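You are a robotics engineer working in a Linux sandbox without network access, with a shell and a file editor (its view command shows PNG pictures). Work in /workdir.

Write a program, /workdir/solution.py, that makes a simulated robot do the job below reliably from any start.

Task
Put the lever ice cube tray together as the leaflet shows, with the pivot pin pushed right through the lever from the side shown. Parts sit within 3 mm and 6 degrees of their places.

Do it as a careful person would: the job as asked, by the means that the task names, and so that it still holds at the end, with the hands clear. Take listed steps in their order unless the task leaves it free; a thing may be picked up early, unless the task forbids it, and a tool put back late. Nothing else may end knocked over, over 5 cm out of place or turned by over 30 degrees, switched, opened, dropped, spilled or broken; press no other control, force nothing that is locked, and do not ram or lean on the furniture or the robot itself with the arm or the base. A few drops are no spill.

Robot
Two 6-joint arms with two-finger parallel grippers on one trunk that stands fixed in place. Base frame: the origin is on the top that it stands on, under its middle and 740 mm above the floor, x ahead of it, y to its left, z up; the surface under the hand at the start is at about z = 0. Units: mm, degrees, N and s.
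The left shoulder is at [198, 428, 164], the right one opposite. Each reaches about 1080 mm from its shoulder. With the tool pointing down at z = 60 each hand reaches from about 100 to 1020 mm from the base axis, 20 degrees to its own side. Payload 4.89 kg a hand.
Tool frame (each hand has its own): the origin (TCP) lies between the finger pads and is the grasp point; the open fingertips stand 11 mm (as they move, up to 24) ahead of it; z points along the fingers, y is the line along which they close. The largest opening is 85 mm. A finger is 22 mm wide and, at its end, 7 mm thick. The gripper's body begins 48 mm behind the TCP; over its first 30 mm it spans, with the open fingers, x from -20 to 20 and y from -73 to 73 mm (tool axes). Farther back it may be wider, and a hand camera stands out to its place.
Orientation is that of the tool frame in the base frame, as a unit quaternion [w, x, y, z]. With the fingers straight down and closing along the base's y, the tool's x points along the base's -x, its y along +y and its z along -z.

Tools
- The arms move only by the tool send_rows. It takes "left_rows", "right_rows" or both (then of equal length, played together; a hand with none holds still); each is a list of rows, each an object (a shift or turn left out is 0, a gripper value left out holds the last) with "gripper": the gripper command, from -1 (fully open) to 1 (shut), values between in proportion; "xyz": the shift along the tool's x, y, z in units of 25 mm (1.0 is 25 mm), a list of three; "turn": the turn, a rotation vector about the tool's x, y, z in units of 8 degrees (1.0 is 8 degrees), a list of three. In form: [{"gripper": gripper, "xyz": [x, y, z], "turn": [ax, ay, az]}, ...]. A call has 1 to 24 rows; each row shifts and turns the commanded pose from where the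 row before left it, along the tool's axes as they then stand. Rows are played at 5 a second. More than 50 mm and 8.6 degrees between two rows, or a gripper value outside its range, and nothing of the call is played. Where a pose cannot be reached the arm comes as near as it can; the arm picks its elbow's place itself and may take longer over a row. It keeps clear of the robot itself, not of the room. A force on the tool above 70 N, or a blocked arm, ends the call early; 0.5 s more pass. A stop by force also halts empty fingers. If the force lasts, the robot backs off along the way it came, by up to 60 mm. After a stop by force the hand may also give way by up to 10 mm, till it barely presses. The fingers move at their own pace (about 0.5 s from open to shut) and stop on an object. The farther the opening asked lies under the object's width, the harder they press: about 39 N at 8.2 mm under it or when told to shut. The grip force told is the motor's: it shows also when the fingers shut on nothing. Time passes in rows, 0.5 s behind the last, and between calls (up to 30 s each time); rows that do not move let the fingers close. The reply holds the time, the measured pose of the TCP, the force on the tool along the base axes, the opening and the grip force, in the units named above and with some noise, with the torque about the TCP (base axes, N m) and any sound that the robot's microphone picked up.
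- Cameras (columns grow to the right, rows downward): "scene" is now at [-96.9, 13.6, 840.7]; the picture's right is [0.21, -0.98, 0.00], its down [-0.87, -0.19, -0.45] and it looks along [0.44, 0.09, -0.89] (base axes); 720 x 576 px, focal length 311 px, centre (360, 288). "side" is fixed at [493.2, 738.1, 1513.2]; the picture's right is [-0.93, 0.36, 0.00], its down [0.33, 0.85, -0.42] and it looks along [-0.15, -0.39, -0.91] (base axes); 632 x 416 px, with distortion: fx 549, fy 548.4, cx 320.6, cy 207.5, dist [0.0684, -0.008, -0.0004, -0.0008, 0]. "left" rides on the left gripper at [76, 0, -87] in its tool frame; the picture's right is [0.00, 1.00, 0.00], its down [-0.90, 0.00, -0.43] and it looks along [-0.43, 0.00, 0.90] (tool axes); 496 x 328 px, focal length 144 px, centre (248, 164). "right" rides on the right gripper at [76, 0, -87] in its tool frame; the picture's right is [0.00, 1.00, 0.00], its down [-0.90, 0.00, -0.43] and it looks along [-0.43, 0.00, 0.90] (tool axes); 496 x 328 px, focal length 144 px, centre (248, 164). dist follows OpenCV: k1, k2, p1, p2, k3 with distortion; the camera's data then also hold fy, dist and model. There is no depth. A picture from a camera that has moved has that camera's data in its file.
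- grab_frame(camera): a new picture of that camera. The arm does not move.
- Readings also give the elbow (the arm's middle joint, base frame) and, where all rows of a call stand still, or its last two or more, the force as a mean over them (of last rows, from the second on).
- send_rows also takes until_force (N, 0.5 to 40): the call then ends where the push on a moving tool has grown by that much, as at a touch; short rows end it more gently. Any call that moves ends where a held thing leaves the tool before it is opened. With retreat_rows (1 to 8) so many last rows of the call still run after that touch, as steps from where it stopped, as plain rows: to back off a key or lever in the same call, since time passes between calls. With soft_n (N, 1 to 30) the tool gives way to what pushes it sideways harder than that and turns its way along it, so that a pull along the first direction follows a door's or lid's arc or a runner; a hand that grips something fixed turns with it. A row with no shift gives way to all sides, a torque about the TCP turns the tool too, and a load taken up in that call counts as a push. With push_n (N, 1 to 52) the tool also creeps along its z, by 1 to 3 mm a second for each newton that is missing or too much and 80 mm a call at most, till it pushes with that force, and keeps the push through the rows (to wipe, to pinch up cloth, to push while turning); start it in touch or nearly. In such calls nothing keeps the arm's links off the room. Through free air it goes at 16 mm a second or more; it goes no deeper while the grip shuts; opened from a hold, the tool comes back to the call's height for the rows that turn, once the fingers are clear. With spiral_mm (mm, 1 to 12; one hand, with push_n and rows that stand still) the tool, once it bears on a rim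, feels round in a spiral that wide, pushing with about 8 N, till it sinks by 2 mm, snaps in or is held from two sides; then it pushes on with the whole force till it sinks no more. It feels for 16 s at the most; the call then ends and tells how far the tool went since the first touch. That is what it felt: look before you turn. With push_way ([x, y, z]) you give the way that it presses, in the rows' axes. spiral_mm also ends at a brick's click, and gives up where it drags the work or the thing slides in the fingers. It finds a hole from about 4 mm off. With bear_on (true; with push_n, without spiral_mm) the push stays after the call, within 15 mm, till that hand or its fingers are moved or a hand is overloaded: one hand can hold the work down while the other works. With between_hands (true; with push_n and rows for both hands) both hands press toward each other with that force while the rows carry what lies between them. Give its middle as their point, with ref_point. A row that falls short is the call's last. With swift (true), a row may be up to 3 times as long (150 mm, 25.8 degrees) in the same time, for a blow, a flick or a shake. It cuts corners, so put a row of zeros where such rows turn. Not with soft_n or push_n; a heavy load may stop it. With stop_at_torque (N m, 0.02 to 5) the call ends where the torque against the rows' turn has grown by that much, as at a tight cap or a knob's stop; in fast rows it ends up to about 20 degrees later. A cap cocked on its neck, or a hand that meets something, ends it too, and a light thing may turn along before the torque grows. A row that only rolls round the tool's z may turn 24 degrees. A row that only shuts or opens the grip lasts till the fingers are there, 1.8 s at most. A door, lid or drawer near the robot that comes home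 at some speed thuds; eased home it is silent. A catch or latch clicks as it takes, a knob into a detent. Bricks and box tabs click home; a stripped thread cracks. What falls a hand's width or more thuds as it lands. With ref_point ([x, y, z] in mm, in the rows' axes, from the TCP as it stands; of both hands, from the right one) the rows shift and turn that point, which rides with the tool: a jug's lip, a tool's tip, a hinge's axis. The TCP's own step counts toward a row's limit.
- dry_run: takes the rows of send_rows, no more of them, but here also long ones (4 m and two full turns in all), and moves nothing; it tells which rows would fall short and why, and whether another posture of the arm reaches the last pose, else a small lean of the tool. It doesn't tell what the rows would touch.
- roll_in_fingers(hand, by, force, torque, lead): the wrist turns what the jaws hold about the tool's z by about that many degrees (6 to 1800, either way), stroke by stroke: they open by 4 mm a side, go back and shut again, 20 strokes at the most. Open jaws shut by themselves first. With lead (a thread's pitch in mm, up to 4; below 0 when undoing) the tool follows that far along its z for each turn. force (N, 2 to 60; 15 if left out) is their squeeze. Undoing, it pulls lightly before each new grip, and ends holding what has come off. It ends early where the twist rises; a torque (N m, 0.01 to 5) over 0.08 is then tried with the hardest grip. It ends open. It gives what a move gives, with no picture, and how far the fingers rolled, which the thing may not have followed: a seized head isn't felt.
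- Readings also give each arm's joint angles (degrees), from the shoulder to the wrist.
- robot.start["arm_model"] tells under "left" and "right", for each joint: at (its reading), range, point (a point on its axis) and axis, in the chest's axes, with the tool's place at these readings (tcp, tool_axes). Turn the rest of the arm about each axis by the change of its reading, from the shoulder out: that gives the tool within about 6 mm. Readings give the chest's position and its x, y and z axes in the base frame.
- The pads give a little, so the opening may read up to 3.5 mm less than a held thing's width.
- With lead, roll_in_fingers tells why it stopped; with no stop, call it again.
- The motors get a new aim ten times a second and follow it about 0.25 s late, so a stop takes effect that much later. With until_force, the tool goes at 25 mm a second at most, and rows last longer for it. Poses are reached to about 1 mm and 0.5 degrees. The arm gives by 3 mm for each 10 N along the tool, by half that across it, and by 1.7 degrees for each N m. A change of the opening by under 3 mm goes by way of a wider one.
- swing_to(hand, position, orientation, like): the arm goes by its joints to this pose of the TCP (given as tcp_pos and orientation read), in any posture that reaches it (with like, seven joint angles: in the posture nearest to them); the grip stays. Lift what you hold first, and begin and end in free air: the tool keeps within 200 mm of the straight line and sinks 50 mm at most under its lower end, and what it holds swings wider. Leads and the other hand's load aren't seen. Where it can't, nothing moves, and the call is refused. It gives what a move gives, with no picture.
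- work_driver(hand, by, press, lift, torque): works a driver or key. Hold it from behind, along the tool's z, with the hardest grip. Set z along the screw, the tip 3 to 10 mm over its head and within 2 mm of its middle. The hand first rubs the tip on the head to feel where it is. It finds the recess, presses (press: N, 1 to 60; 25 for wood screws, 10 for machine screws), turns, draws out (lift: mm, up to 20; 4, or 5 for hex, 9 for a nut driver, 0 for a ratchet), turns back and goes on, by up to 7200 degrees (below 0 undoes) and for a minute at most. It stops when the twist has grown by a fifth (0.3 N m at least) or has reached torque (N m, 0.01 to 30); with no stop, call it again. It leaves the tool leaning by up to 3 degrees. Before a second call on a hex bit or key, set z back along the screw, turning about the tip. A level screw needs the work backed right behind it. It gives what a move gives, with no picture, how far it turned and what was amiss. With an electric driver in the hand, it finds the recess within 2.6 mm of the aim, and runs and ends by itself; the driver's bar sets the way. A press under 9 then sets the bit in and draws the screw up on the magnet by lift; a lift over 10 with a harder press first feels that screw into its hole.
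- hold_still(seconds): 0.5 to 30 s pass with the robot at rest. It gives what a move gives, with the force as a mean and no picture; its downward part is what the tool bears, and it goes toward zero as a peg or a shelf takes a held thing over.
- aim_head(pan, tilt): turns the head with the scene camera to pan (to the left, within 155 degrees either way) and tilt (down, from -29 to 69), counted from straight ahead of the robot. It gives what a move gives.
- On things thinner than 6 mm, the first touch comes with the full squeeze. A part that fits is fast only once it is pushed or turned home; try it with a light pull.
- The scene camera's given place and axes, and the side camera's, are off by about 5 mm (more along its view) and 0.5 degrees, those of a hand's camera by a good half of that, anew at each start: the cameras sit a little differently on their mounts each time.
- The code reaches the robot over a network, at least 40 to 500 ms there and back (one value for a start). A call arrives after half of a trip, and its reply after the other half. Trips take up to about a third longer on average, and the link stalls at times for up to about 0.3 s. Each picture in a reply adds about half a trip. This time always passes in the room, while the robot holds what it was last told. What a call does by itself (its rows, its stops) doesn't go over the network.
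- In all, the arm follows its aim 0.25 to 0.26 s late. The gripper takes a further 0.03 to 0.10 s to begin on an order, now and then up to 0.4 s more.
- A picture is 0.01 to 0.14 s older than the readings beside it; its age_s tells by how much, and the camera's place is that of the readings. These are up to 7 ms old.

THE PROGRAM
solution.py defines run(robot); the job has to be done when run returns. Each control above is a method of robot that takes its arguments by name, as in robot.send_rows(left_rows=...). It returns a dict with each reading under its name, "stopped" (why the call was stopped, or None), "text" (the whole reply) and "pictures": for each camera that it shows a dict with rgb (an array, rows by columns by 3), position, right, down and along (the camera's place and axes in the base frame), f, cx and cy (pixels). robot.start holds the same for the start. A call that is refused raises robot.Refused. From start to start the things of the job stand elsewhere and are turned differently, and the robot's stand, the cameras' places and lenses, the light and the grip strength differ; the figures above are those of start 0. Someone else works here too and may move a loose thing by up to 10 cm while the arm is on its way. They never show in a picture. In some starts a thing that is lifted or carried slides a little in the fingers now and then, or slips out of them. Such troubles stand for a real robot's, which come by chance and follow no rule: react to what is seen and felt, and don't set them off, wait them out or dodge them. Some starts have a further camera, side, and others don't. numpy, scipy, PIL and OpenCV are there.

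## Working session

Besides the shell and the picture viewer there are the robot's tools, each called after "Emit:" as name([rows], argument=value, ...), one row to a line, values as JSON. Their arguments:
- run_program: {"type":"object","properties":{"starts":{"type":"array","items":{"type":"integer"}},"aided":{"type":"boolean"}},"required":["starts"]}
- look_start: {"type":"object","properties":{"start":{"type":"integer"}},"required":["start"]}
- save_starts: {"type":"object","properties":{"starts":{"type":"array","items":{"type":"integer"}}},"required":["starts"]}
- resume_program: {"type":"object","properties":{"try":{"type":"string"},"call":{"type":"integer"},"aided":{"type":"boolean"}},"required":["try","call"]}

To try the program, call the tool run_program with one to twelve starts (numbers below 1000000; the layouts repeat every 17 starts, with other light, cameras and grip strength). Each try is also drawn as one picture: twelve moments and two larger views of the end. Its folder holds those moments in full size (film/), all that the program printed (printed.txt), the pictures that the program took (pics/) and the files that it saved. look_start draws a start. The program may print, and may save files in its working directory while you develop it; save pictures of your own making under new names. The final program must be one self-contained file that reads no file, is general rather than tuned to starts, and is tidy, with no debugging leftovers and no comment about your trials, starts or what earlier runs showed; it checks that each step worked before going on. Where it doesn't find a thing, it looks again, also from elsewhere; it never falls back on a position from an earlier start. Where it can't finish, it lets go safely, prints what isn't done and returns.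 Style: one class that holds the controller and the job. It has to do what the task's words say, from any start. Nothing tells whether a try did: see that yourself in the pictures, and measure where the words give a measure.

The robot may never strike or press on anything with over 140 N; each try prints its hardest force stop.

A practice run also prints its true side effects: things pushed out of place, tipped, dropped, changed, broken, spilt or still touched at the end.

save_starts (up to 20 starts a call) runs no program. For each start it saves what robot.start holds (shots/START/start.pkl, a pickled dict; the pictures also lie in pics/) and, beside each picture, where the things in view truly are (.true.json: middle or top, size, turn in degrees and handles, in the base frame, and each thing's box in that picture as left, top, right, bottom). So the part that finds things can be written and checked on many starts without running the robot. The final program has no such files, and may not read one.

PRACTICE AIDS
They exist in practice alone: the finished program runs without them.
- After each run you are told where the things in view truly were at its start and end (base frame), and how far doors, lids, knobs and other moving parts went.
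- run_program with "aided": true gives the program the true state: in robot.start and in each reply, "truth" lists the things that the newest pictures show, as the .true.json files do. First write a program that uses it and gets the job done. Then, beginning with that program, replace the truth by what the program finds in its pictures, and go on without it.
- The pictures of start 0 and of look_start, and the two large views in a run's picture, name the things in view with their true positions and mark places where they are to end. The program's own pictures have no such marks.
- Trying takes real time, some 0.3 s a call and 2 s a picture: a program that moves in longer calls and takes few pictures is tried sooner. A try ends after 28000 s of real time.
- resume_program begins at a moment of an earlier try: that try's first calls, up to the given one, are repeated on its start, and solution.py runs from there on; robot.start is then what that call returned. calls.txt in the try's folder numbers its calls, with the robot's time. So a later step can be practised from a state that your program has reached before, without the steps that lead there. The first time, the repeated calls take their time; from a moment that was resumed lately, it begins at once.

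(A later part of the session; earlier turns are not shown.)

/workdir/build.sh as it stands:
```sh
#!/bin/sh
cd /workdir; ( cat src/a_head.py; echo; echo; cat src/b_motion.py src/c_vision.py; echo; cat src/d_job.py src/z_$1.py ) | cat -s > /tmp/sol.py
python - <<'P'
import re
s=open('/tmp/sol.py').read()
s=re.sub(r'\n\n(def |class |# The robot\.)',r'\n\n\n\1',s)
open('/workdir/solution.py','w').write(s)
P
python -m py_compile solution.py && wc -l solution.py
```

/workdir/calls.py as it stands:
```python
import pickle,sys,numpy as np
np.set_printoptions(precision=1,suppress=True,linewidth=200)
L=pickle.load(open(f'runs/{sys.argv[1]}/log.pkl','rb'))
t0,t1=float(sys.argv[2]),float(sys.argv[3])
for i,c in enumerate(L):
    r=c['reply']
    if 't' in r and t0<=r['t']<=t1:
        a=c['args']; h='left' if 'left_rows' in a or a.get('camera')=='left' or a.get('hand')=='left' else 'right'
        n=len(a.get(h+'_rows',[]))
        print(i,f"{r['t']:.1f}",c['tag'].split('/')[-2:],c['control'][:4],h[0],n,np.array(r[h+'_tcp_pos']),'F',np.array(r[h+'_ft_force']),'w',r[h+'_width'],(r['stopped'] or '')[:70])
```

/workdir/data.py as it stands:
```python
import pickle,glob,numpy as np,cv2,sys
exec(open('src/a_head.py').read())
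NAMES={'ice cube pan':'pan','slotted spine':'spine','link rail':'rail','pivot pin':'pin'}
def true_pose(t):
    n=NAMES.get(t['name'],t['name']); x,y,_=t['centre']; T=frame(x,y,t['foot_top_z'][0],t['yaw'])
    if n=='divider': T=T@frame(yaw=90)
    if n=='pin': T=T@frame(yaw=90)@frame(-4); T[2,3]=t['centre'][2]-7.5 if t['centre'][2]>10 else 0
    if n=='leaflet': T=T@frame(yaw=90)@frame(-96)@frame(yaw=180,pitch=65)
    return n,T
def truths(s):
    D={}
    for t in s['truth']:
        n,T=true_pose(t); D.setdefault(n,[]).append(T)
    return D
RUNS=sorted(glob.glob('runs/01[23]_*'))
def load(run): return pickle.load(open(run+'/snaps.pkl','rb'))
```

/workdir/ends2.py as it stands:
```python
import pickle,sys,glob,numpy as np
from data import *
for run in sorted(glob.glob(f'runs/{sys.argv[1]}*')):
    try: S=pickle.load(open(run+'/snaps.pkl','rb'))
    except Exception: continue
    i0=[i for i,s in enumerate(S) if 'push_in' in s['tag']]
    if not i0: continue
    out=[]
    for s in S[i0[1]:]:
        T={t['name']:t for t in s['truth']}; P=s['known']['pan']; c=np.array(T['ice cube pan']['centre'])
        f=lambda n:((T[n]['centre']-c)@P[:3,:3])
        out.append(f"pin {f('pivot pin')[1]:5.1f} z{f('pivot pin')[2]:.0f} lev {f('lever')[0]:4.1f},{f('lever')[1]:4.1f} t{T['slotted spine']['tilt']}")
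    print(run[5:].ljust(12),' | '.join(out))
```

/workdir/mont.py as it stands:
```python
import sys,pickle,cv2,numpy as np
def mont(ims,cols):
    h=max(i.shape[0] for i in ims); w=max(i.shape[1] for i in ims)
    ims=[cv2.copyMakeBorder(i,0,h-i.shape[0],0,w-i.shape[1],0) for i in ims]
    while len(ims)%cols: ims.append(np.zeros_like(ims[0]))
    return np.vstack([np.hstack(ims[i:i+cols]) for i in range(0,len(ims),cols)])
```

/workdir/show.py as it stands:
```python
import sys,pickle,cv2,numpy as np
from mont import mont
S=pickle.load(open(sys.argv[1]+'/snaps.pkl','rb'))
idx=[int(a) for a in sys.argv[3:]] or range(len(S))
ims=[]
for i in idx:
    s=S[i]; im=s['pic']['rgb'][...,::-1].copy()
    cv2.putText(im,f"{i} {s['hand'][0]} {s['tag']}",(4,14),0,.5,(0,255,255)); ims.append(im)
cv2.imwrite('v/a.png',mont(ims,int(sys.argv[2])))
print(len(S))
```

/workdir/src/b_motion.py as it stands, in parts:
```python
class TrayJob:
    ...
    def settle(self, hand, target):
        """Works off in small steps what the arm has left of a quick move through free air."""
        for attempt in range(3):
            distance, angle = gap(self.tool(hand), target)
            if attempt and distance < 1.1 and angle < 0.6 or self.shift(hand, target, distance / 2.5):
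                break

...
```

```bash
cd /workdir && sed -i 's|self.shift(hand, target, distance / 2.5)|self.shift(hand, target, 0.1 + distance / 2.5)|' src/b_motion.py && ./build.sh debug
```

```text
1397 solution.py
```

Emit:
run_program(starts=[0,2,3,5,6,7,8,9], aided=true)

```text
start 0: the program ran to its end; ended at 684 s after 499 calls; force stops 0; side effects: none; picture: runs/017_start0/film.png
truly, at the start (base frame, mm): ice cube pan middle [280.0, 109.0, 19.0], turned 66.0 degrees; slotted spine middle [504.0, -207.0, 36.0], turned -117.0 degrees; divider middle [311.0, 530.0, 29.0], turned -59.0 degrees; divider middle [332.0, 494.0, 29.0], turned -59.0 degrees; divider middle [354.0, 458.0, 29.0], turned -59.0 degrees; divider middle [375.0, 422.0, 29.0], turned -59.0 degrees; divider middle [397.0, 386.0, 29.0], turned -59.0 degrees; divider middle [418.0, 350.0, 29.0], turned -59.0 degrees; link rail middle [282.0, -216.0, 18.0], turned -97.0 degrees; lever middle [143.0, -196.0, 10.0], turned 136.0 degrees; pivot pin middle [444.0, -24.0, 7.0], turned -107.0 degrees; leaflet middle [603.0, 229.0, 133.0], turned -93.0 degrees; spine stand middle [504.0, -207.0, 8.0], turned -117.0 degrees; divider stand middle [364.0, 440.0, 9.0], turned -59.0 degrees; rail rest middle [282.0, -216.0, 6.0], turned -97.0 degrees
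truly, at the end (base frame, mm): ice cube pan middle [277.0, 107.0, 19.0], turned 67.0 degrees; slotted spine middle [277.0, 106.0, 35.0], turned -113.0 degrees; divider middle [243.0, 29.0, 28.0], turned -113.0 degrees; divider middle [256.0, 60.0, 28.0], turned -113.0 degrees; divider middle [270.0, 91.0, 28.0], turned -113.0 degrees; divider middle [283.0, 122.0, 28.0], turned -113.0 degrees; divider middle [297.0, 154.0, 28.0], turned -114.0 degrees; divider middle [310.0, 185.0, 28.0], turned -113.0 degrees; link rail middle [276.0, 108.0, 42.0], turned -113.0 degrees; lever middle [270.0, 92.0, 57.0], turned -112.0 degrees; pivot pin middle [231.0, 9.0, 57.0], turned -118.0 degrees
['The tray is assembled.\n']

start 2: the program ran to its end; ended at 915 s after 658 calls; force stops 0; side effects: none; picture: runs/017_start2/film.png
truly, at the start (base frame, mm): ice cube pan middle [218.0, -10.0, 19.0], turned 6.0 degrees; slotted spine middle [442.0, -345.0, 36.0], turned -91.0 degrees; divider middle [283.0, 439.0, 29.0], turned -88.0 degrees; divider middle [284.0, 397.0, 29.0], turned -88.0 degrees; divider middle [285.0, 355.0, 29.0], turned -88.0 degrees; divider middle [287.0, 313.0, 29.0], turned -88.0 degrees; divider middle [288.0, 271.0, 29.0], turned -88.0 degrees; divider middle [289.0, 229.0, 29.0], turned -88.0 degrees; link rail middle [350.0, -306.0, 18.0], turned -97.0 degrees; lever middle [106.0, -209.0, 10.0], turned -149.0 degrees; pivot pin middle [442.0, -25.0, 7.0], turned -73.0 degrees; leaflet middle [652.0, -95.0, 133.0], turned -75.0 degrees; divider stand middle [286.0, 334.0, 9.0], turned -88.0 degrees; rail rest middle [350.0, -306.0, 6.0], turned -97.0 degrees; spine stand middle [442.0, -345.0, 8.0], turned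 -91.0 degrees
truly, at the end (base frame, mm): ice cube pan middle [224.0, -11.0, 19.0], turned 6.0 degrees; slotted spine middle [257.0, -7.0, 54.0], turned 6.0 degrees; divider middle [283.0, 439.0, 29.0], turned -88.0 degrees; divider middle [284.0, 397.0, 29.0], turned -88.0 degrees; divider middle [285.0, 355.0, 29.0], turned -88.0 degrees; divider middle [287.0, 313.0, 29.0], turned -88.0 degrees; divider middle [288.0, 271.0, 29.0], turned -88.0 degrees; divider middle [289.0, 229.0, 29.0], turned -88.0 degrees; link rail middle [350.0, -306.0, 18.0], turned -97.0 degrees; lever middle [106.0, -209.0, 10.0], turned -149.0 degrees; pivot pin middle [442.0, -25.0, 7.0], turned -73.0 degrees
["Not done: spine, dividers, link rail, lever, pivot pin (the spine doesn't go into its place).\n"]

start 3: the program ran to its end; ended at 1604 s after 1035 calls; force stops 105, the hardest at 126 N; side effects: none; picture: runs/017_start3/film.png
truly, at the start (base frame, mm): ice cube pan middle [375.0, -15.0, 19.0], turned -169.0 degrees; slotted spine middle [469.0, -449.0, 36.0], turned -77.0 degrees; divider middle [360.0, 317.0, 29.0], turned -86.0 degrees; divider middle [363.0, 275.0, 29.0], turned -86.0 degrees; divider middle [366.0, 233.0, 29.0], turned -86.0 degrees; divider middle [369.0, 191.0, 29.0], turned -86.0 degrees; divider middle [372.0, 149.0, 29.0], turned -86.0 degrees; divider middle [375.0, 107.0, 29.0], turned -86.0 degrees; link rail middle [339.0, -429.0, 18.0], turned -114.0 degrees; lever middle [191.0, -496.0, 10.0], turned -101.0 degrees; pivot pin middle [414.0, -250.0, 7.0], turned -70.0 degrees; divider stand middle [367.0, 212.0, 9.0], turned -86.0 degrees; leaflet middle [657.0, -47.0, 133.0], turned -99.0 degrees
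truly, at the end (base frame, mm): ice cube pan middle [376.0, -14.0, 19.0], turned -170.0 degrees; slotted spine middle [376.0, -15.0, 35.0], turned 10.0 degrees; divider middle [460.0, 0.0, 28.0], turned -170.0 degrees; divider middle [426.0, -6.0, 28.0], turned -170.0 degrees; divider middle [392.0, -12.0, 28.0], turned -170.0 degrees; divider middle [359.0, -18.0, 28.0], turned -170.0 degrees; divider middle [326.0, -24.0, 28.0], turned -170.0 degrees; divider middle [292.0, -30.0, 28.0], turned -170.0 degrees; link rail middle [376.0, -14.0, 42.0], turned 10.0 degrees; lever middle [392.0, -11.0, 57.0], turned 10.0 degrees; pivot pin middle [418.0, -243.0, 20.0], turned -101.0 degrees
["Not done: pivot pin (the pin doesn't go into its place).\n"]

start 5: the program ran to its end; ended at 702 s after 504 calls; force stops 0; side effects: none; picture: runs/017_start5/film.png
truly, at the start (base frame, mm): ice cube pan middle [201.0, -99.0, 19.0], turned 29.0 degrees; slotted spine middle [493.0, -401.0, 36.0], turned -72.0 degrees; divider middle [266.0, 331.0, 29.0], turned -89.0 degrees; divider middle [267.0, 289.0, 29.0], turned -89.0 degrees; divider middle [267.0, 247.0, 29.0], turned -89.0 degrees; divider middle [268.0, 205.0, 29.0], turned -89.0 degrees; divider middle [268.0, 163.0, 29.0], turned -89.0 degrees; divider middle [269.0, 121.0, 29.0], turned -89.0 degrees; link rail middle [366.0, -326.0, 18.0], turned -65.0 degrees; lever middle [192.0, -307.0, 10.0], turned 157.0 degrees; pivot pin middle [479.0, -89.0, 7.0], turned -121.0 degrees; leaflet middle [665.0, 37.0, 133.0], turned -91.0 degrees; rail rest middle [366.0, -326.0, 6.0], turned -65.0 degrees; spine stand middle [493.0, -401.0, 8.0], turned -72.0 degrees
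truly, at the end (base frame, mm): ice cube pan middle [203.0, -94.0, 19.0], turned 29.0 degrees; slotted spine middle [203.0, -94.0, 35.0], turned 29.0 degrees; divider middle [277.0, -52.0, 28.0], turned -151.0 degrees; divider middle [247.0, -69.0, 28.0], turned -151.0 degrees; divider middle [218.0, -86.0, 28.0], turned -151.0 degrees; divider middle [188.0, -102.0, 28.0], turned -151.0 degrees; divider middle [159.0, -119.0, 28.0], turned -151.0 degrees; divider middle [129.0, -136.0, 28.0], turned -151.0 degrees; link rail middle [203.0, -93.0, 42.0], turned 29.0 degrees; lever middle [217.0, -84.0, 57.0], turned 29.0 degrees; pivot pin middle [300.0, -45.0, 57.0], turned 31.0 degrees
['The tray is assembled.\n']

start 6: the program ran to its end; ended at 754 s after 595 calls; force stops 0; side effects: none; picture: runs/017_start6/film.png
truly, at the start (base frame, mm): ice cube pan middle [275.0, 28.0, 19.0], turned 177.0 degrees; slotted spine middle [378.0, -330.0, 36.0], turned -81.0 degrees; divider middle [252.0, 399.0, 29.0], turned -59.0 degrees; divider middle [273.0, 363.0, 29.0], turned -59.0 degrees; divider middle [295.0, 327.0, 29.0], turned -59.0 degrees; divider middle [316.0, 291.0, 29.0], turned -59.0 degrees; divider middle [338.0, 255.0, 29.0], turned -59.0 degrees; divider middle [359.0, 219.0, 29.0], turned -59.0 degrees; link rail middle [279.0, -217.0, 18.0], turned -88.0 degrees; lever middle [72.0, -253.0, 10.0], turned -161.0 degrees; pivot pin middle [368.0, -77.0, 7.0], turned -54.0 degrees; leaflet middle [558.0, -58.0, 133.0], turned -80.0 degrees; divider stand middle [306.0, 309.0, 9.0], turned -59.0 degrees; rail rest middle [279.0, -217.0, 6.0], turned -88.0 degrees
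truly, at the end (base frame, mm): ice cube pan middle [273.0, 22.0, 19.0], turned 175.0 degrees; slotted spine middle [273.0, 22.0, 35.0], turned -5.0 degrees; divider middle [358.0, 15.0, 28.0], turned 175.0 degrees; divider middle [324.0, 18.0, 28.0], turned 175.0 degrees; divider middle [290.0, 20.0, 28.0], turned 175.0 degrees; divider middle [257.0, 23.0, 28.0], turned 175.0 degrees; divider middle [223.0, 26.0, 28.0], turned 175.0 degrees; divider middle [189.0, 29.0, 28.0], turned 175.0 degrees; link rail middle [274.0, 21.0, 42.0], turned -5.0 degrees; lever middle [289.0, 20.0, 57.0], turned -4.0 degrees; pivot pin middle [381.0, 10.0, 58.0], turned 176.0 degrees
['The tray is assembled.\n']

start 7: the program ran to its end; ended at 873 s after 591 calls; force stops 0; side effects: none; picture: runs/017_start7/film.png
truly, at the start (base frame, mm): ice cube pan middle [336.0, 40.0, 19.0], turned -13.0 degrees; slotted spine middle [366.0, -237.0, 36.0], turned -119.0 degrees; divider middle [288.0, 421.0, 29.0], turned -118.0 degrees; divider middle [269.0, 383.0, 29.0], turned -118.0 degrees; divider middle [249.0, 346.0, 29.0], turned -118.0 degrees; divider middle [230.0, 309.0, 29.0], turned -118.0 degrees; divider middle [210.0, 272.0, 29.0], turned -118.0 degrees; divider middle [191.0, 235.0, 29.0], turned -118.0 degrees; link rail middle [259.0, -309.0, 18.0], turned -88.0 degrees; lever middle [112.0, -233.0, 10.0], turned 40.0 degrees; pivot pin middle [338.0, -87.0, 7.0], turned -97.0 degrees; leaflet middle [645.0, 59.0, 133.0], turned -76.0 degrees; divider stand middle [240.0, 328.0, 9.0], turned -118.0 degrees; spine stand middle [366.0, -237.0, 8.0], turned -119.0 degrees
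truly, at the end (base frame, mm): ice cube pan middle [337.0, 40.0, 19.0], turned -13.0 degrees; slotted spine middle [368.0, 32.0, 54.0], turned -13.0 degrees; divider middle [288.0, 421.0, 29.0], turned -118.0 degrees; divider middle [269.0, 383.0, 29.0], turned -118.0 degrees; divider middle [249.0, 346.0, 29.0], turned -118.0 degrees; divider middle [230.0, 309.0, 29.0], turned -118.0 degrees; divider middle [210.0, 272.0, 29.0], turned -118.0 degrees; divider middle [191.0, 235.0, 29.0], turned -118.0 degrees; link rail middle [259.0, -309.0, 18.0], turned -88.0 degrees; lever middle [112.0, -233.0, 10.0], turned 40.0 degrees; pivot pin middle [338.0, -87.0, 7.0], turned -97.0 degrees
["Not done: spine, dividers, link rail, lever, pivot pin (the spine doesn't go into its place).\n"]

start 8: the program ran to its end; ended at 712 s after 537 calls; force stops 0; side effects: none; picture: runs/017_start8/film.png
truly, at the start (base frame, mm): ice cube pan middle [267.0, -46.0, 19.0], turned -93.0 degrees; slotted spine middle [488.0, -332.0, 36.0], turned -113.0 degrees; divider middle [449.0, 394.0, 29.0], turned -110.0 degrees; divider middle [435.0, 355.0, 29.0], turned -110.0 degrees; divider middle [421.0, 315.0, 29.0], turned -110.0 degrees; divider middle [407.0, 276.0, 29.0], turned -110.0 degrees; divider middle [393.0, 236.0, 29.0], turned -110.0 degrees; divider middle [379.0, 196.0, 29.0], turned -110.0 degrees; link rail middle [381.0, -249.0, 18.0], turned -85.0 degrees; lever middle [226.0, -288.0, 10.0], turned 18.0 degrees; pivot pin middle [394.0, -71.0, 7.0], turned -66.0 degrees; leaflet middle [682.0, -76.0, 133.0], turned -82.0 degrees; divider stand middle [414.0, 295.0, 9.0], turned -110.0 degrees; rail rest middle [381.0, -249.0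, 6.0], turned -85.0 degrees; spine stand middle [488.0, -332.0, 8.0], turned -113.0 degrees
truly, at the end (base frame, mm): ice cube pan middle [263.0, -47.0, 19.0], turned -93.0 degrees; slotted spine middle [264.0, -48.0, 35.0], turned -93.0 degrees; divider middle [261.0, -99.0, 28.0], turned -93.0 degrees; divider middle [262.0, -65.0, 28.0], turned -93.0 degrees; divider middle [264.0, -31.0, 28.0], turned -93.0 degrees; divider middle [265.0, 3.0, 28.0], turned -93.0 degrees; divider middle [259.0, -133.0, 28.0], turned 87.0 degrees; divider middle [267.0, 37.0, 28.0], turned -93.0 degrees; link rail middle [262.0, -47.0, 42.0], turned -93.0 degrees; lever middle [263.0, -64.0, 57.0], turned -92.0 degrees; pivot pin middle [255.0, -155.0, 58.0], turned -98.0 degrees
['The tray is assembled.\n']

start 9: the program ran to its end; ended at 670 s after 478 calls; force stops 0; side effects: none; picture: runs/017_start9/film.png
truly, at the start (base frame, mm): ice cube pan middle [185.0, 119.0, 19.0], turned 71.0 degrees; slotted spine middle [424.0, -206.0, 36.0], turned -98.0 degrees; divider middle [433.0, 450.0, 29.0], turned -113.0 degrees; divider middle [417.0, 411.0, 29.0], turned -113.0 degrees; divider middle [400.0, 372.0, 29.0], turned -113.0 degrees; divider middle [384.0, 334.0, 29.0], turned -113.0 degrees; divider middle [367.0, 295.0, 29.0], turned -113.0 degrees; divider middle [350.0, 257.0, 29.0], turned -113.0 degrees; link rail middle [339.0, -102.0, 18.0], turned -82.0 degrees; lever middle [164.0, -235.0, 10.0], turned -104.0 degrees; pivot pin middle [384.0, 84.0, 7.0], turned -83.0 degrees; leaflet middle [648.0, 89.0, 133.0], turned -83.0 degrees; rail rest middle [339.0, -102.0, 6.0], turned -82.0 degrees; spine stand middle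 [424.0, -206.0, 8.0], turned -98.0 degrees
truly, at the end (base frame, mm): ice cube pan middle [190.0, 119.0, 19.0], turned 73.0 degrees; slotted spine middle [190.0, 119.0, 35.0], turned 73.0 degrees; divider middle [205.0, 168.0, 28.0], turned -107.0 degrees; divider middle [214.0, 201.0, 28.0], turned -106.0 degrees; divider middle [195.0, 136.0, 28.0], turned -107.0 degrees; divider middle [185.0, 103.0, 28.0], turned -107.0 degrees; divider middle [175.0, 70.0, 28.0], turned -107.0 degrees; divider middle [166.0, 38.0, 28.0], turned -107.0 degrees; link rail middle [190.0, 120.0, 42.0], turned -107.0 degrees; lever middle [193.0, 134.0, 57.0], turned 73.0 degrees; pivot pin middle [224.0, 222.0, 58.0], turned -112.0 degrees
['The tray is assembled.\n']
```

```bash
cd /workdir && grep -H -E "TESTDROP|END" runs/017*/log.txt | cut -c6-200; echo; grep -A40 "TESTDROP pin" runs/017_start3/log.txt | cut -c1-230
```

```text
017_start0/log.txt: 164    TESTDROP divider [ 4.2 -0.1] []
017_start0/log.txt: 178    TESTDROP divider [-7.7 -3. ] []
017_start0/log.txt: 191    TESTDROP divider [-6.5 -2. ] []
017_start0/log.txt: 344    TESTDROP divider [ 5.3 -3. ] []
017_start0/log.txt: 539    TESTDROP rail [3.  3.6] [([279.0, -212.0, 18.0], -97.0, 0)]
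017_start0/log.txt: 587    TESTDROP lever [3.9 2.7] [([148.0, -190.0, 10.0], 143.0, 0)]
017_start0/log.txt: 646    TESTDROP pin [ 7.4 12.9] [([439.0, -61.0, 7.0], -104.0, 90)]
017_start0/log.txt: 683  END [('spine', [0.9, 0.4, 16.0], 0, 1), ('rail', [-0.5, -1.3, 23.0], 0, 0), ('lever', [16.5, -0.6, 38.0], 1, 0), ('pin', [108.2, -3.9, 38.0], -5, 96)]
017_start2/log.txt:  74    TESTDROP spine [-0.2  0.3] [([442.0, -346.0, 47.0], -94.0, 0)]
017_start2/log.txt: 915  END [('spine', [33.2, 0.4, 35.0], 0, 10), ('rail', [93.3, -306.9, -1.0], 77, 0), ('lever', [-138.8, -184.0, -9.0], 25, 0), ('pin', [215.2, -37.5, -12.0], -79, 90)]
017_start3/log.txt: 154    TESTDROP divider [-5.2 -0.3] []
017_start3/log.txt: 276    TESTDROP divider [-8.7  7.2] []
017_start3/log.txt: 408    TESTDROP rail [2.1 6. ] [([337.0, -423.0, 18.0], -108.0, 0)]
017_start3/log.txt: 473    TESTDROP lever [4.6 0.8] [([195.0, -498.0, 10.0], -100.0, 0)]
017_start3/log.txt: 551    TESTDROP pin [-0.1  2.2] [([418.0, -243.0, 20.0], -101.0, 180)]
017_start3/log.txt:1604  END [('spine', [-0.2, -1.0, 16.0], 0, 0), ('rail', [0.0, 0.0, 23.0], 0, 0), ('lever', [16.3, 0.1, 38.0], 0, 0), ('pin', [0.9, -232.8, 1.0], 69, 180)]
017_start5/log.txt:  78    TESTDROP spine [-0.9  3. ] [([493.0, -399.0, 36.0], -72.0, 0)]
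017_start5/log.txt: 252    TESTDROP divider [0.3 4.3] []
017_start5/log.txt: 352    TESTDROP divider [-5.4  3.2] []
017_start5/log.txt: 480    TESTDROP rail [ 0.3 -0.1] [([367.0, -328.0, 18.0], -61.0, 0)]
017_start5/log.txt: 534    TESTDROP lever [-0.4 -0.1] [([192.0, -307.0, 10.0], 155.0, 0)]
017_start5/log.txt: 656    TESTDROP pin [2.5 6.4] [([540.0, 47.0, 7.0], -2.0, 90)]
017_start5/log.txt: 702  END [('spine', [0.0, 0.0, 16.0], 0, 1), ('rail', [0.5, 0.9, 23.0], 0, 0), ('lever', [17.1, 1.9, 38.0], 0, 0), ('pin', [108.6, -4.4, 38.0], 2, 96)]
017_start6/log.txt:  75    TESTDROP spine [1.6 2.8] [([381.0, -327.0, 47.0], -82.0, 0)]
017_start6/log.txt: 193    TESTDROP divider [3.3 8. ] []
017_start6/log.txt: 209    TESTDROP divider [ 0.9 -0.6] []
017_start6/log.txt: 225    TESTDROP divider [ 0.9 -1.9] []
017_start6/log.txt: 238    TESTDROP divider [2.8 3.6] []
017_start6/log.txt: 292    TESTDROP divider [ 1.6 -1.4] []
017_start6/log.txt: 522    TESTDROP rail [-5.6  3.2] [([277.0, -212.0, 18.0], -87.0, 0)]
017_start6/log.txt: 616    TESTDROP lever [0.6 0.8] [([77.0, -264.0, 10.0], -160.0, 0)]
017_start6/log.txt: 711    TESTDROP pin [-0.3  0.6] [([388.0, -101.0, 7.0], 132.0, 90)]
017_start6/log.txt: 754  END [('spine', [0.0, 0.0, 16.0], 0, 1), ('rail', [1.1, -0.9, 23.0], 0, 0), ('lever', [16.1, -0.7, 38.0], 1, 0), ('pin', [108.6, -2.9, 39.0], 1, 95)]
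017_start7/log.txt:  77    TESTDROP spine [0.1 0.2] [([366.0, -236.0, 47.0], -121.0, 0)]
017_start7/log.txt: 873  END [('spine', [32.0, -0.5, 35.0], 0, 10), ('rail', [5.7, -357.6, -1.0], -75, 0), ('lever', [-155.0, -318.0, -9.0], 53, 0), ('pin', [30.6, -123.3, -12.0], -84, 90)]
017_start8/log.txt:  73    TESTDROP spine [0.3 0.8] [([535.0, -355.0, 6.0], -116.0, 106)]
017_start8/log.txt: 248    TESTDROP divider [-4.4 -4.1] []
017_start8/log.txt: 297    TESTDROP divider [-0.1 -0.1] [([407.0, 276.0, 29.0], -110.0, 6), ([400.0, 254.0, 26.0], -110.0, 68)]
017_start8/log.txt: 534    TESTDROP rail [1.3 0.2] [([381.0, -250.0, 18.0], -85.0, 0)]
017_start8/log.txt: 580    TESTDROP lever [-2.6 -0.5] [([224.0, -285.0, 10.0], 18.0, 0)]
017_start8/log.txt: 636    TESTDROP pin [2.  1.7] [([331.0, -140.0, 7.0], 75.0, 90)]
017_start8/log.txt: 712  END [('spine', [1.0, 1.0, 16.0], 0, 2), ('rail', [0.0, -1.0, 23.0], 0, 0), ('lever', [17.0, 0.8, 38.0], 1, 0), ('pin', [108.3, -3.0, 39.0], -5, 96)]
017_start9/log.txt:  83    TESTDROP spine [-2.1 -2.4] [([471.0, -217.0, 8.0], -107.0, 108)]
017_start9/log.txt: 402    TESTDROP divider [-1.1  0.4] [([433.0, 448.0, 29.0], -113.0, 6), ([425.0, 426.0, 26.0], -113.0, 68)]
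017_start9/log.txt: 512    TESTDROP rail [-5.4 -0.5] [([333.0, -103.0, 18.0], -80.0, 0)]
017_start9/log.txt: 560    TESTDROP lever [0.7 2.6] [([162.0, -232.0, 10.0], -103.0, 0)]
017_start9/log.txt: 618    TESTDROP pin [ 0.5 -1.7] [([388.0, 54.0, 7.0], 96.0, 90)]
017_start9/log.txt: 670  END [('spine', [0.0, 0.0, 16.0], 0, 1), ('rail', [1.0, 0.3, 23.0], 0, 0), ('lever', [15.2, 1.4, 38.0], 0, 0), ('pin', [108.4, -3.3, 39.0], -5, 95)]

 551    TESTDROP pin [-0.1  2.2] [([418.0, -243.0, 20.0], -101.0, 180)]
 551   pick right pin False grip [-16.    0.   26.3] x [-1.  0. -0.] w 38.6
 553    align pin 0.31 err [5.8 8.1 0. ] 81.3 tilt 180 #39
 553   locate pin False
 583    search pin 0.50 err [438.  -44.6   0. ] 13.9 tilt 180
 583   seek ['pin']
 607    align pin 0.45 err [ 468.2 -191.4    0. ] -78.5 tilt 180 #44
 610    align pin 0.21 err [ 492.9 -319.3    0. ] -77.6 tilt 180 #45
 610   locate pin False
 640    search pin 0.56 err [11.3  4.6  0. ] 30.7 tilt 180
 640   seek ['pin']
 646    align pin 0.41 err [-1.3  0.6  0. ] 173.8 tilt 180 #50
 646   locate pin False
 675    search pin 0.50 err [12.4 -1.   0. ] -7.8 tilt 180
 675   seek ['pin']
 683    align pin 0.35 err [-1.9  5.4  0. ] 137.7 tilt 180 #55
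 683   locate pin False
 712    search pin 0.55 err [10.7  5.5  0. ] 38.2 tilt 180
 712   seek ['pin']
 718    align pin 0.36 err [12.8 -0.3  0. ] -1.6 tilt 180 #60
 718   locate pin False
 748    search pin 0.50 err [438.6 -45.4   0. ] 7.2 tilt 180
 748   seek ['pin']
 748     go FAIL right [ 771.7 -366.3   78.4] 176
 748     go FAIL right [ 845.  -294.5   78.4] 86
 773      STOP take/locate/inspect/go stopped in row 17 (right hand): the force on the tool passed its limit at 70 N (the readings are from after the stop); the commanded pose is now the measured one None
 774     go FAIL right [ 835.  -447.    78.4] -94
 776      STOP take/locate/inspect/go stopped in row 3 (right hand): the force on the tool passed its limit at 70 N (the readings are from after the stop); the commanded pose is now the measured one None
 777     go FAIL right [ 908.2 -375.3   78.4] -4
 777     go FAIL right [ 771.7 -366.3  128.4] 176
 779      STOP take/locate/inspect/go stopped in row 5 (right hand): the force on the tool passed its limit at 70 N (the readings are from after the stop); the commanded pose is now the measured one None
 780     go FAIL right [ 845.  -294.5  128.4] 86
 782      STOP take/locate/inspect/go stopped in row 3 (right hand): the force on the tool passed its limit at 70 N (the readings are from after the stop); the commanded pose is now the measured one None
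 783     go FAIL right [ 835.  -447.   128.4] -94
 784      STOP take/locate/inspect/go stopped in row 3 (right hand): the force on the tool passed its limit at 70 N (the readings are from after the stop); the commanded pose is now the measured one None
 786     go FAIL right [ 908.2 -375.3  128.4] -4
 786     go FAIL right [ 831.6 -362.5  128.4] 176
 787      STOP take/locate/inspect/go stopped in row 4 (right hand): the force on the tool passed its limit at 70 N (the readings are from after the stop); the commanded pose is now the measured one None
 788     go FAIL right [ 904.9 -290.8  128.4] 86
 790      STOP take/locate/inspect/go stopped in row 3 (right hand): the force on the tool passed its limit at 92 N (the readings are from after the stop); the commanded pose is now the measured one None
 791     go FAIL right [ 894.9 -443.2  128.4] -94
```

```bash
cd /workdir && grep -A40 "TESTDROP spine" runs/017_start2/log.txt | cut -c1-230; echo;  grep -A25 "TESTDROP spine" runs/017_start7/log.txt | cut -c1-230
```

```text
  74    TESTDROP spine [-0.2  0.3] [([442.0, -346.0, 47.0], -94.0, 0)]
  74   pick right spine False grip [ 5.6  0.  27.5] x [ 1. -0. -0.] w 26.8
  75    align spine 0.68 err [ -4.9   0.2 -10.7] 0.4 tilt 0 #11
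  87   pick right spine True grip [ 6.9  0.  28.7] x [ 1. -0. -0.] w 2.3
  91      INHAND spine [ 4.5  0.5 11. ] tilt 0
  91     align pan 0.91 err [-0.3 -0.5  0. ] 0.1 tilt 0 #12
 103      INHAND spine [ 4.1  0.2 10.7] tilt 0
 103     align pan 0.92 err [-0.7 -0.3  0. ] 0.1 tilt 0 #13
 105   approach True [-1.5  0. ]
 116      INHAND spine [ 4.3  0.4 11.1] tilt 0
 116     align pan 0.91 err [-0.1 -0.3  0. ] 0.1 tilt 0 #14
 118   approach True [1.5 0. ]
 123  lower_in spine True off [ 1.7  0.  -6.4] F [-1.  -0.  -0.8] w 2.3
 133   touch_down 3.8
 143   touch_down -0.3
 143  seated spine False
 157   pick right spine True grip [ 6.3  0.  29.1] x [ 1. -0. -0.] w 2.5
 159      INHAND spine [27.2 -0.4 17.1] tilt 10
 159     align pan 0.91 err [-0.7  0.2  0. ] 0.3 tilt 0 #15
 167  lower_in spine True off [ 0.5  0.2 -1.6] F [ 0.   0.7 -1.8] w 2.5
 177   touch_down 3.9
 186   touch_down -0.3
 186  seated spine False
 200   pick right spine True grip [ 6.2  0.  28. ] x [ 1. -0. -0.] w 2.3
 202      INHAND spine [27.9  0.4 17.5] tilt 10
 202     align pan 0.91 err [-0.7  0.   0. ] 0.2 tilt 0 #16
 211  lower_in spine True off [ 0.   0.1 -1.6] F [-0.5  0.7 -0.6] w 2.3
 220   touch_down 3.7
 231   touch_down -0.5
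 231  seated spine False
 243   pick right spine True grip [ 7.7 -0.  28. ] x [ 1. -0. -0.] w 2.2
 245      INHAND spine [29.   0.2 17.2] tilt 9
 245     align pan 0.92 err [-0.5  0.2  0. ] 0.3 tilt 0 #17
 253  lower_in spine True off [ 0.8  1.5 -1.6] F [-0.6 -0.1 -0.1] w 2.2
 263   touch_down 3.7
 272   touch_down -7.0
 273    align pan 0.92 err [-0.7  0.3  0. ] 0.2 tilt 0 #18
 273    align spine 0.44 err [-35.4  -0.9  -0. ] 1.1 tilt 9 #18
 273   offset_in_tray spine None
 273  seated spine False
 283   pick right spine True grip [ 6.9  0.  29.3] x [ 1. -0. -0.] w 2.2

  77    TESTDROP spine [0.1 0.2] [([366.0, -236.0, 47.0], -121.0, 0)]
  77   pick right spine False grip [ 6.4  0.  26.7] x [ 1. -0. -0.] w 27.0
  79    align spine 0.66 err [ -4.3  -0.5 -10.7] 0.3 tilt 0 #11
  89   pick right spine True grip [ 6.9  0.  27.8] x [ 1. -0. -0.] w 2.2
  93      INHAND spine [ 4.6  0.5 10.4] tilt 1
  93     align pan 0.90 err [ 0.2 -0.4  0. ] -0.5 tilt 0 #12
 104      INHAND spine [ 0.9 -0.2 10.3] tilt 8
 104     align pan 0.88 err [ 0.4 -0.6  0. ] -0.5 tilt 0 #13
 106   approach True [-1.5  0. ]
 115      INHAND spine [ 1.3 -0.2 10.5] tilt 8
 115     align pan 0.89 err [ 0.4 -0.1  0. ] -0.5 tilt 0 #14
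 117   approach True [1.5 0. ]
 123  lower_in spine True off [ 1.9 -0.9 -5.5] F [-0.4  0.1 -1.7] w 2.2
 132   touch_down 3.7
 141   touch_down -0.2
 141  seated spine False
 152   pick right spine True grip [ 7.1 -0.  27. ] x [ 1. -0. -0.] w 2.5
 155      INHAND spine [27.1  0.3 16.6] tilt 9
 155     align pan 0.90 err [ 0.  -0.3  0. ] -0.6 tilt 0 #15
 163  lower_in spine True off [ 0.2 -0.3 -1.7] F [ 0.3 -0.1 -1. ] w 2.5
 172   touch_down 3.8
 180   touch_down -0.2
 180  seated spine False
 192   pick right spine True grip [ 5.8  0.  29. ] x [ 1. -0. -0.] w 2.5
 194      INHAND spine [27.3  0.  17. ] tilt 9
 194     align pan 0.91 err [ 0.3 -0.3  0. ] -0.6 tilt 0 #16
```

```bash
cd /workdir && for n in 0 8 9; do grep -A40 "TESTDROP pin" runs/017_start$n/log.txt | grep -v "align pan" | cut -c1-200; echo; done; python ends2.py 017
```

```text
 646    TESTDROP pin [ 7.4 12.9] [([439.0, -61.0, 7.0], -104.0, 90)]
 646   pick right pin False grip [-16.   0.  26.] x [-1.  0. -0.] w 39.3
 648    align pin 0.75 err [0.7 0.3 3. ] -1.5 tilt 90 #65
 649    align pin 0.75 err [0.6 0.4 3. ] -0.1 tilt 90 #66
 657   pick right pin True grip [-15.6   0.   25.4] x [-1.  0. -0.] w 15.0
 662   approach True [-32.   0.]
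 666   pivot_place [234.5   7.    0. ]
 668   pivot_place [234.3   6.8   0. ]
 670   pivot_place [234.2   6.9   0. ]
 672  push_in pin True off [-0.2  0.6  0.5] F [ 0.7 -1.  -0.4] w 15.0
 676    align pin 0.62 err [ 0.  -0.8  5.5] 4.1 tilt 96 #71
 676   offset_in_tray pin (array([-0.4, -0.5]), np.float64(-0.8))
 676  seated pin True
The tray is assembled.
 683  END [('spine', [0.9, 0.4, 16.0], 0, 1), ('rail', [-0.5, -1.3, 23.0], 0, 0), ('lever', [16.5, -0.6, 38.0], 1, 0), ('pin', [108.2, -3.9, 38.0], -5, 96)]
 683  cpu 41.04311375

 636    TESTDROP pin [2.  1.7] [([331.0, -140.0, 7.0], 75.0, 90)]
 636   pick right pin False grip [-15.6   0.   26. ] x [-1.  0. -0.] w 38.7
 637    align pin 0.49 err [  56.5 -168.     3. ] 101.3 tilt 90 #63
 639    align pin 0.37 err [  74.4 -329.2    3. ] -87.9 tilt 90 #64
 639   locate pin False
 670    search pin 0.75 err [-15.4  -0.2   3. ] -178.1 tilt 90
 670   seek ['pin']
 674    align pin 0.68 err [-1.1  0.2  3. ] -0.4 tilt 90 #69
 685   pick right pin True grip [-16.6   0.   26.1] x [-1.  0. -0.] w 14.7
 693   approach True [-32.   0.]
 696   pivot_place [ 256.7 -155.5    0. ]
 699   pivot_place [ 256.9 -155.2    0. ]
 701   pivot_place [ 258.  -154.7    0. ]
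 702  push_in pin True off [-0.6  0.  -0.6] F [ 0.2 -0.5  1. ] w 14.7
 706    align pin 0.69 err [-0.2 -1.4  5.5] 7.3 tilt 96 #74
 706   offset_in_tray pin (array([-0.1, -0.9]), np.float64(1.9))
 706  seated pin True
The tray is assembled.
 712  END [('spine', [1.0, 1.0, 16.0], 0, 2), ('rail', [0.0, -1.0, 23.0], 0, 0), ('lever', [17.0, 0.8, 38.0], 1, 0), ('pin', [108.3, -3.0, 39.0], -5, 96)]
 712  cpu 39.748720563

 618    TESTDROP pin [ 0.5 -1.7] [([388.0, 54.0, 7.0], 96.0, 90)]
 618   pick right pin False grip [-15.6   0.   25.6] x [-1.  0. -0.] w 39.7
 620    align pin 0.87 err [ 8.6 -0.3  3. ] 179.7 tilt 90 #61
 621    align pin 0.84 err [ 8.6 -0.   3. ] -179.6 tilt 90 #62
 630   pick right pin True grip [-16.    0.   25.6] x [-1.  0. -0.] w 14.6
 638   approach True [-32.   0.]
 641   pivot_place [220.3 220.9   0. ]
 644   pivot_place [220.5 220.6   0. ]
 646   pivot_place [220.7 221.    0. ]
 648  push_in pin True off [ 0.1 -0.4 -0.1] F [-0.2  0.1 -0.1] w 14.6
 650     go FAIL right [157.9 240.9 128.9] 163
 650     go FAIL right [245.2 294.6 128.9] 73
 659    align pin 0.68 err [ 7.6 -0.1  5.5] -174.2 tilt 95 #67
 659   offset_in_tray pin (array([0.4, 0.2]), np.float64(0.4))
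 659  seated pin True
The tray is assembled.
 670  END [('spine', [0.0, 0.0, 16.0], 0, 1), ('rail', [1.0, 0.3, 23.0], 0, 0), ('lever', [15.2, 1.4, 38.0], 0, 0), ('pin', [108.4, -3.3, 39.0], -5, 95)]
 670  cpu 39.245581004

017_start0   pin -36.7 z39 lev 17.9,-1.1 t0 | pin -19.8 z38 lev 17.5,-0.2 t1 | pin -10.3 z39 lev 16.5,-0.6 t1 | pin  -4.0 z38 lev 16.5,-0.6 t1
017_start5   pin -35.2 z40 lev 17.1, 1.9 t0 | pin -19.1 z40 lev 17.1, 1.9 t0 | pin -11.9 z39 lev 17.1, 1.9 t0 | pin  -4.3 z38 lev 17.1, 1.9 t1
017_start6   pin -35.1 z40 lev 17.1,-0.6 t0 | pin -19.9 z39 lev 17.1,-0.6 t0 | pin -10.1 z39 lev 16.1,-0.7 t1 | pin  -2.9 z39 lev 16.1,-0.7 t1
017_start8   pin -33.6 z39 lev 17.0,-0.1 t0 | pin -20.6 z40 lev 16.0, 0.8 t1 | pin  -9.6 z38 lev 16.0, 0.8 t2 | pin  -2.6 z39 lev 17.0, 0.9 t2
017_start9   pin -34.9 z40 lev 15.5, 0.4 t0 | pin -18.1 z40 lev 16.5, 0.7 t1 | pin  -9.9 z39 lev 15.2, 1.4 t1 | pin  -3.3 z39 lev 15.2, 1.4 t1
```

```bash
cd /workdir && python calls.py 017_start3 745 790 | cut -c1-170 | head -30; python show.py runs/017_start3 3 39 44 45 50 55 60
```

```text
353 745.3 ['seek', 'go'] send r 24 [ 379.6 -331.4  332.1] F [ 0.2  0.8 -0.2] w 85.0 
355 747.9 ['seek', 'go'] send r 8 [ 331.2 -130.4  331.4] F [ 0.1 -0.5  0.8] w 85.0 
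357 769.4 ['inspect', 'go'] send r 24 [ 595.1 -191.7  331.4] F [-0.3  0.6 -0.2] w 85.0 
358 773.3 ['inspect', 'go'] send r 19 [ 795.9 -381.4  155.4] F [-2.8 -0.3  1.3] w 84.7 stopped in row 17 (right hand): the force on the tool passed its limit
359 774.5 ['inspect', 'go'] send r 3 [ 795.4 -379.9  176.3] F [ 0.2 -0.4  0.8] w 85.2 
360 775.8 ['inspect', 'go'] send r 13 [ 800.7 -385.5  173. ] F [-4.3 -0.5  1.2] w 78.6 stopped in row 3 (right hand): the force on the tool passed its limit 
361 777.1 ['inspect', 'go'] send r 3 [ 800.6 -385.6  193.8] F [-4.8  1.2 -3. ] w 77.6 
362 779.3 ['inspect', 'go'] send r 24 [ 805.2 -374.4  191.8] F [ 0.3 -1.3  0.6] w 80.9 stopped in row 5 (right hand): the force on the tool passed its limit 
363 780.5 ['inspect', 'go'] send r 3 [ 804.9 -374.4  210.7] F [-1.   0.2  0.3] w 80.9 
364 781.7 ['inspect', 'go'] send r 7 [ 804.1 -375.6  206.3] F [-3.4  2.1  0. ] w 84.7 stopped in row 3 (right hand): the force on the tool passed its limit 
365 782.9 ['inspect', 'go'] send r 3 [ 803.9 -375.   226.6] F [-1.8  0.3 -0.3] w 84.7 
366 784.3 ['inspect', 'go'] send r 10 [ 813.9 -378.2  221.1] F [-0.9 -0.4 -1.2] w 79.7 stopped in row 3 (right hand): the force on the tool passed its limit 
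367 785.5 ['inspect', 'go'] send r 3 [ 813.7 -379.5  241.1] F [0.6 0.2 0. ] w 79.7 
368 787.0 ['inspect', 'go'] send r 21 [ 821.6 -372.6  233.3] F [ 1.  -0.2 -0.4] w 85.2 stopped in row 4 (right hand): the force on the tool passed its limit 
369 788.2 ['inspect', 'go'] send r 3 [ 821.  -373.8  253.4] F [ 0.5  0.3 -1.2] w 85.2 
370 789.5 ['inspect', 'go'] send r 10 [ 820.8 -369.3  251.5] F [-0.5  1.7  3.3] w 85.2 stopped in row 3 (right hand): the force on the tool passed its limit 
111
```

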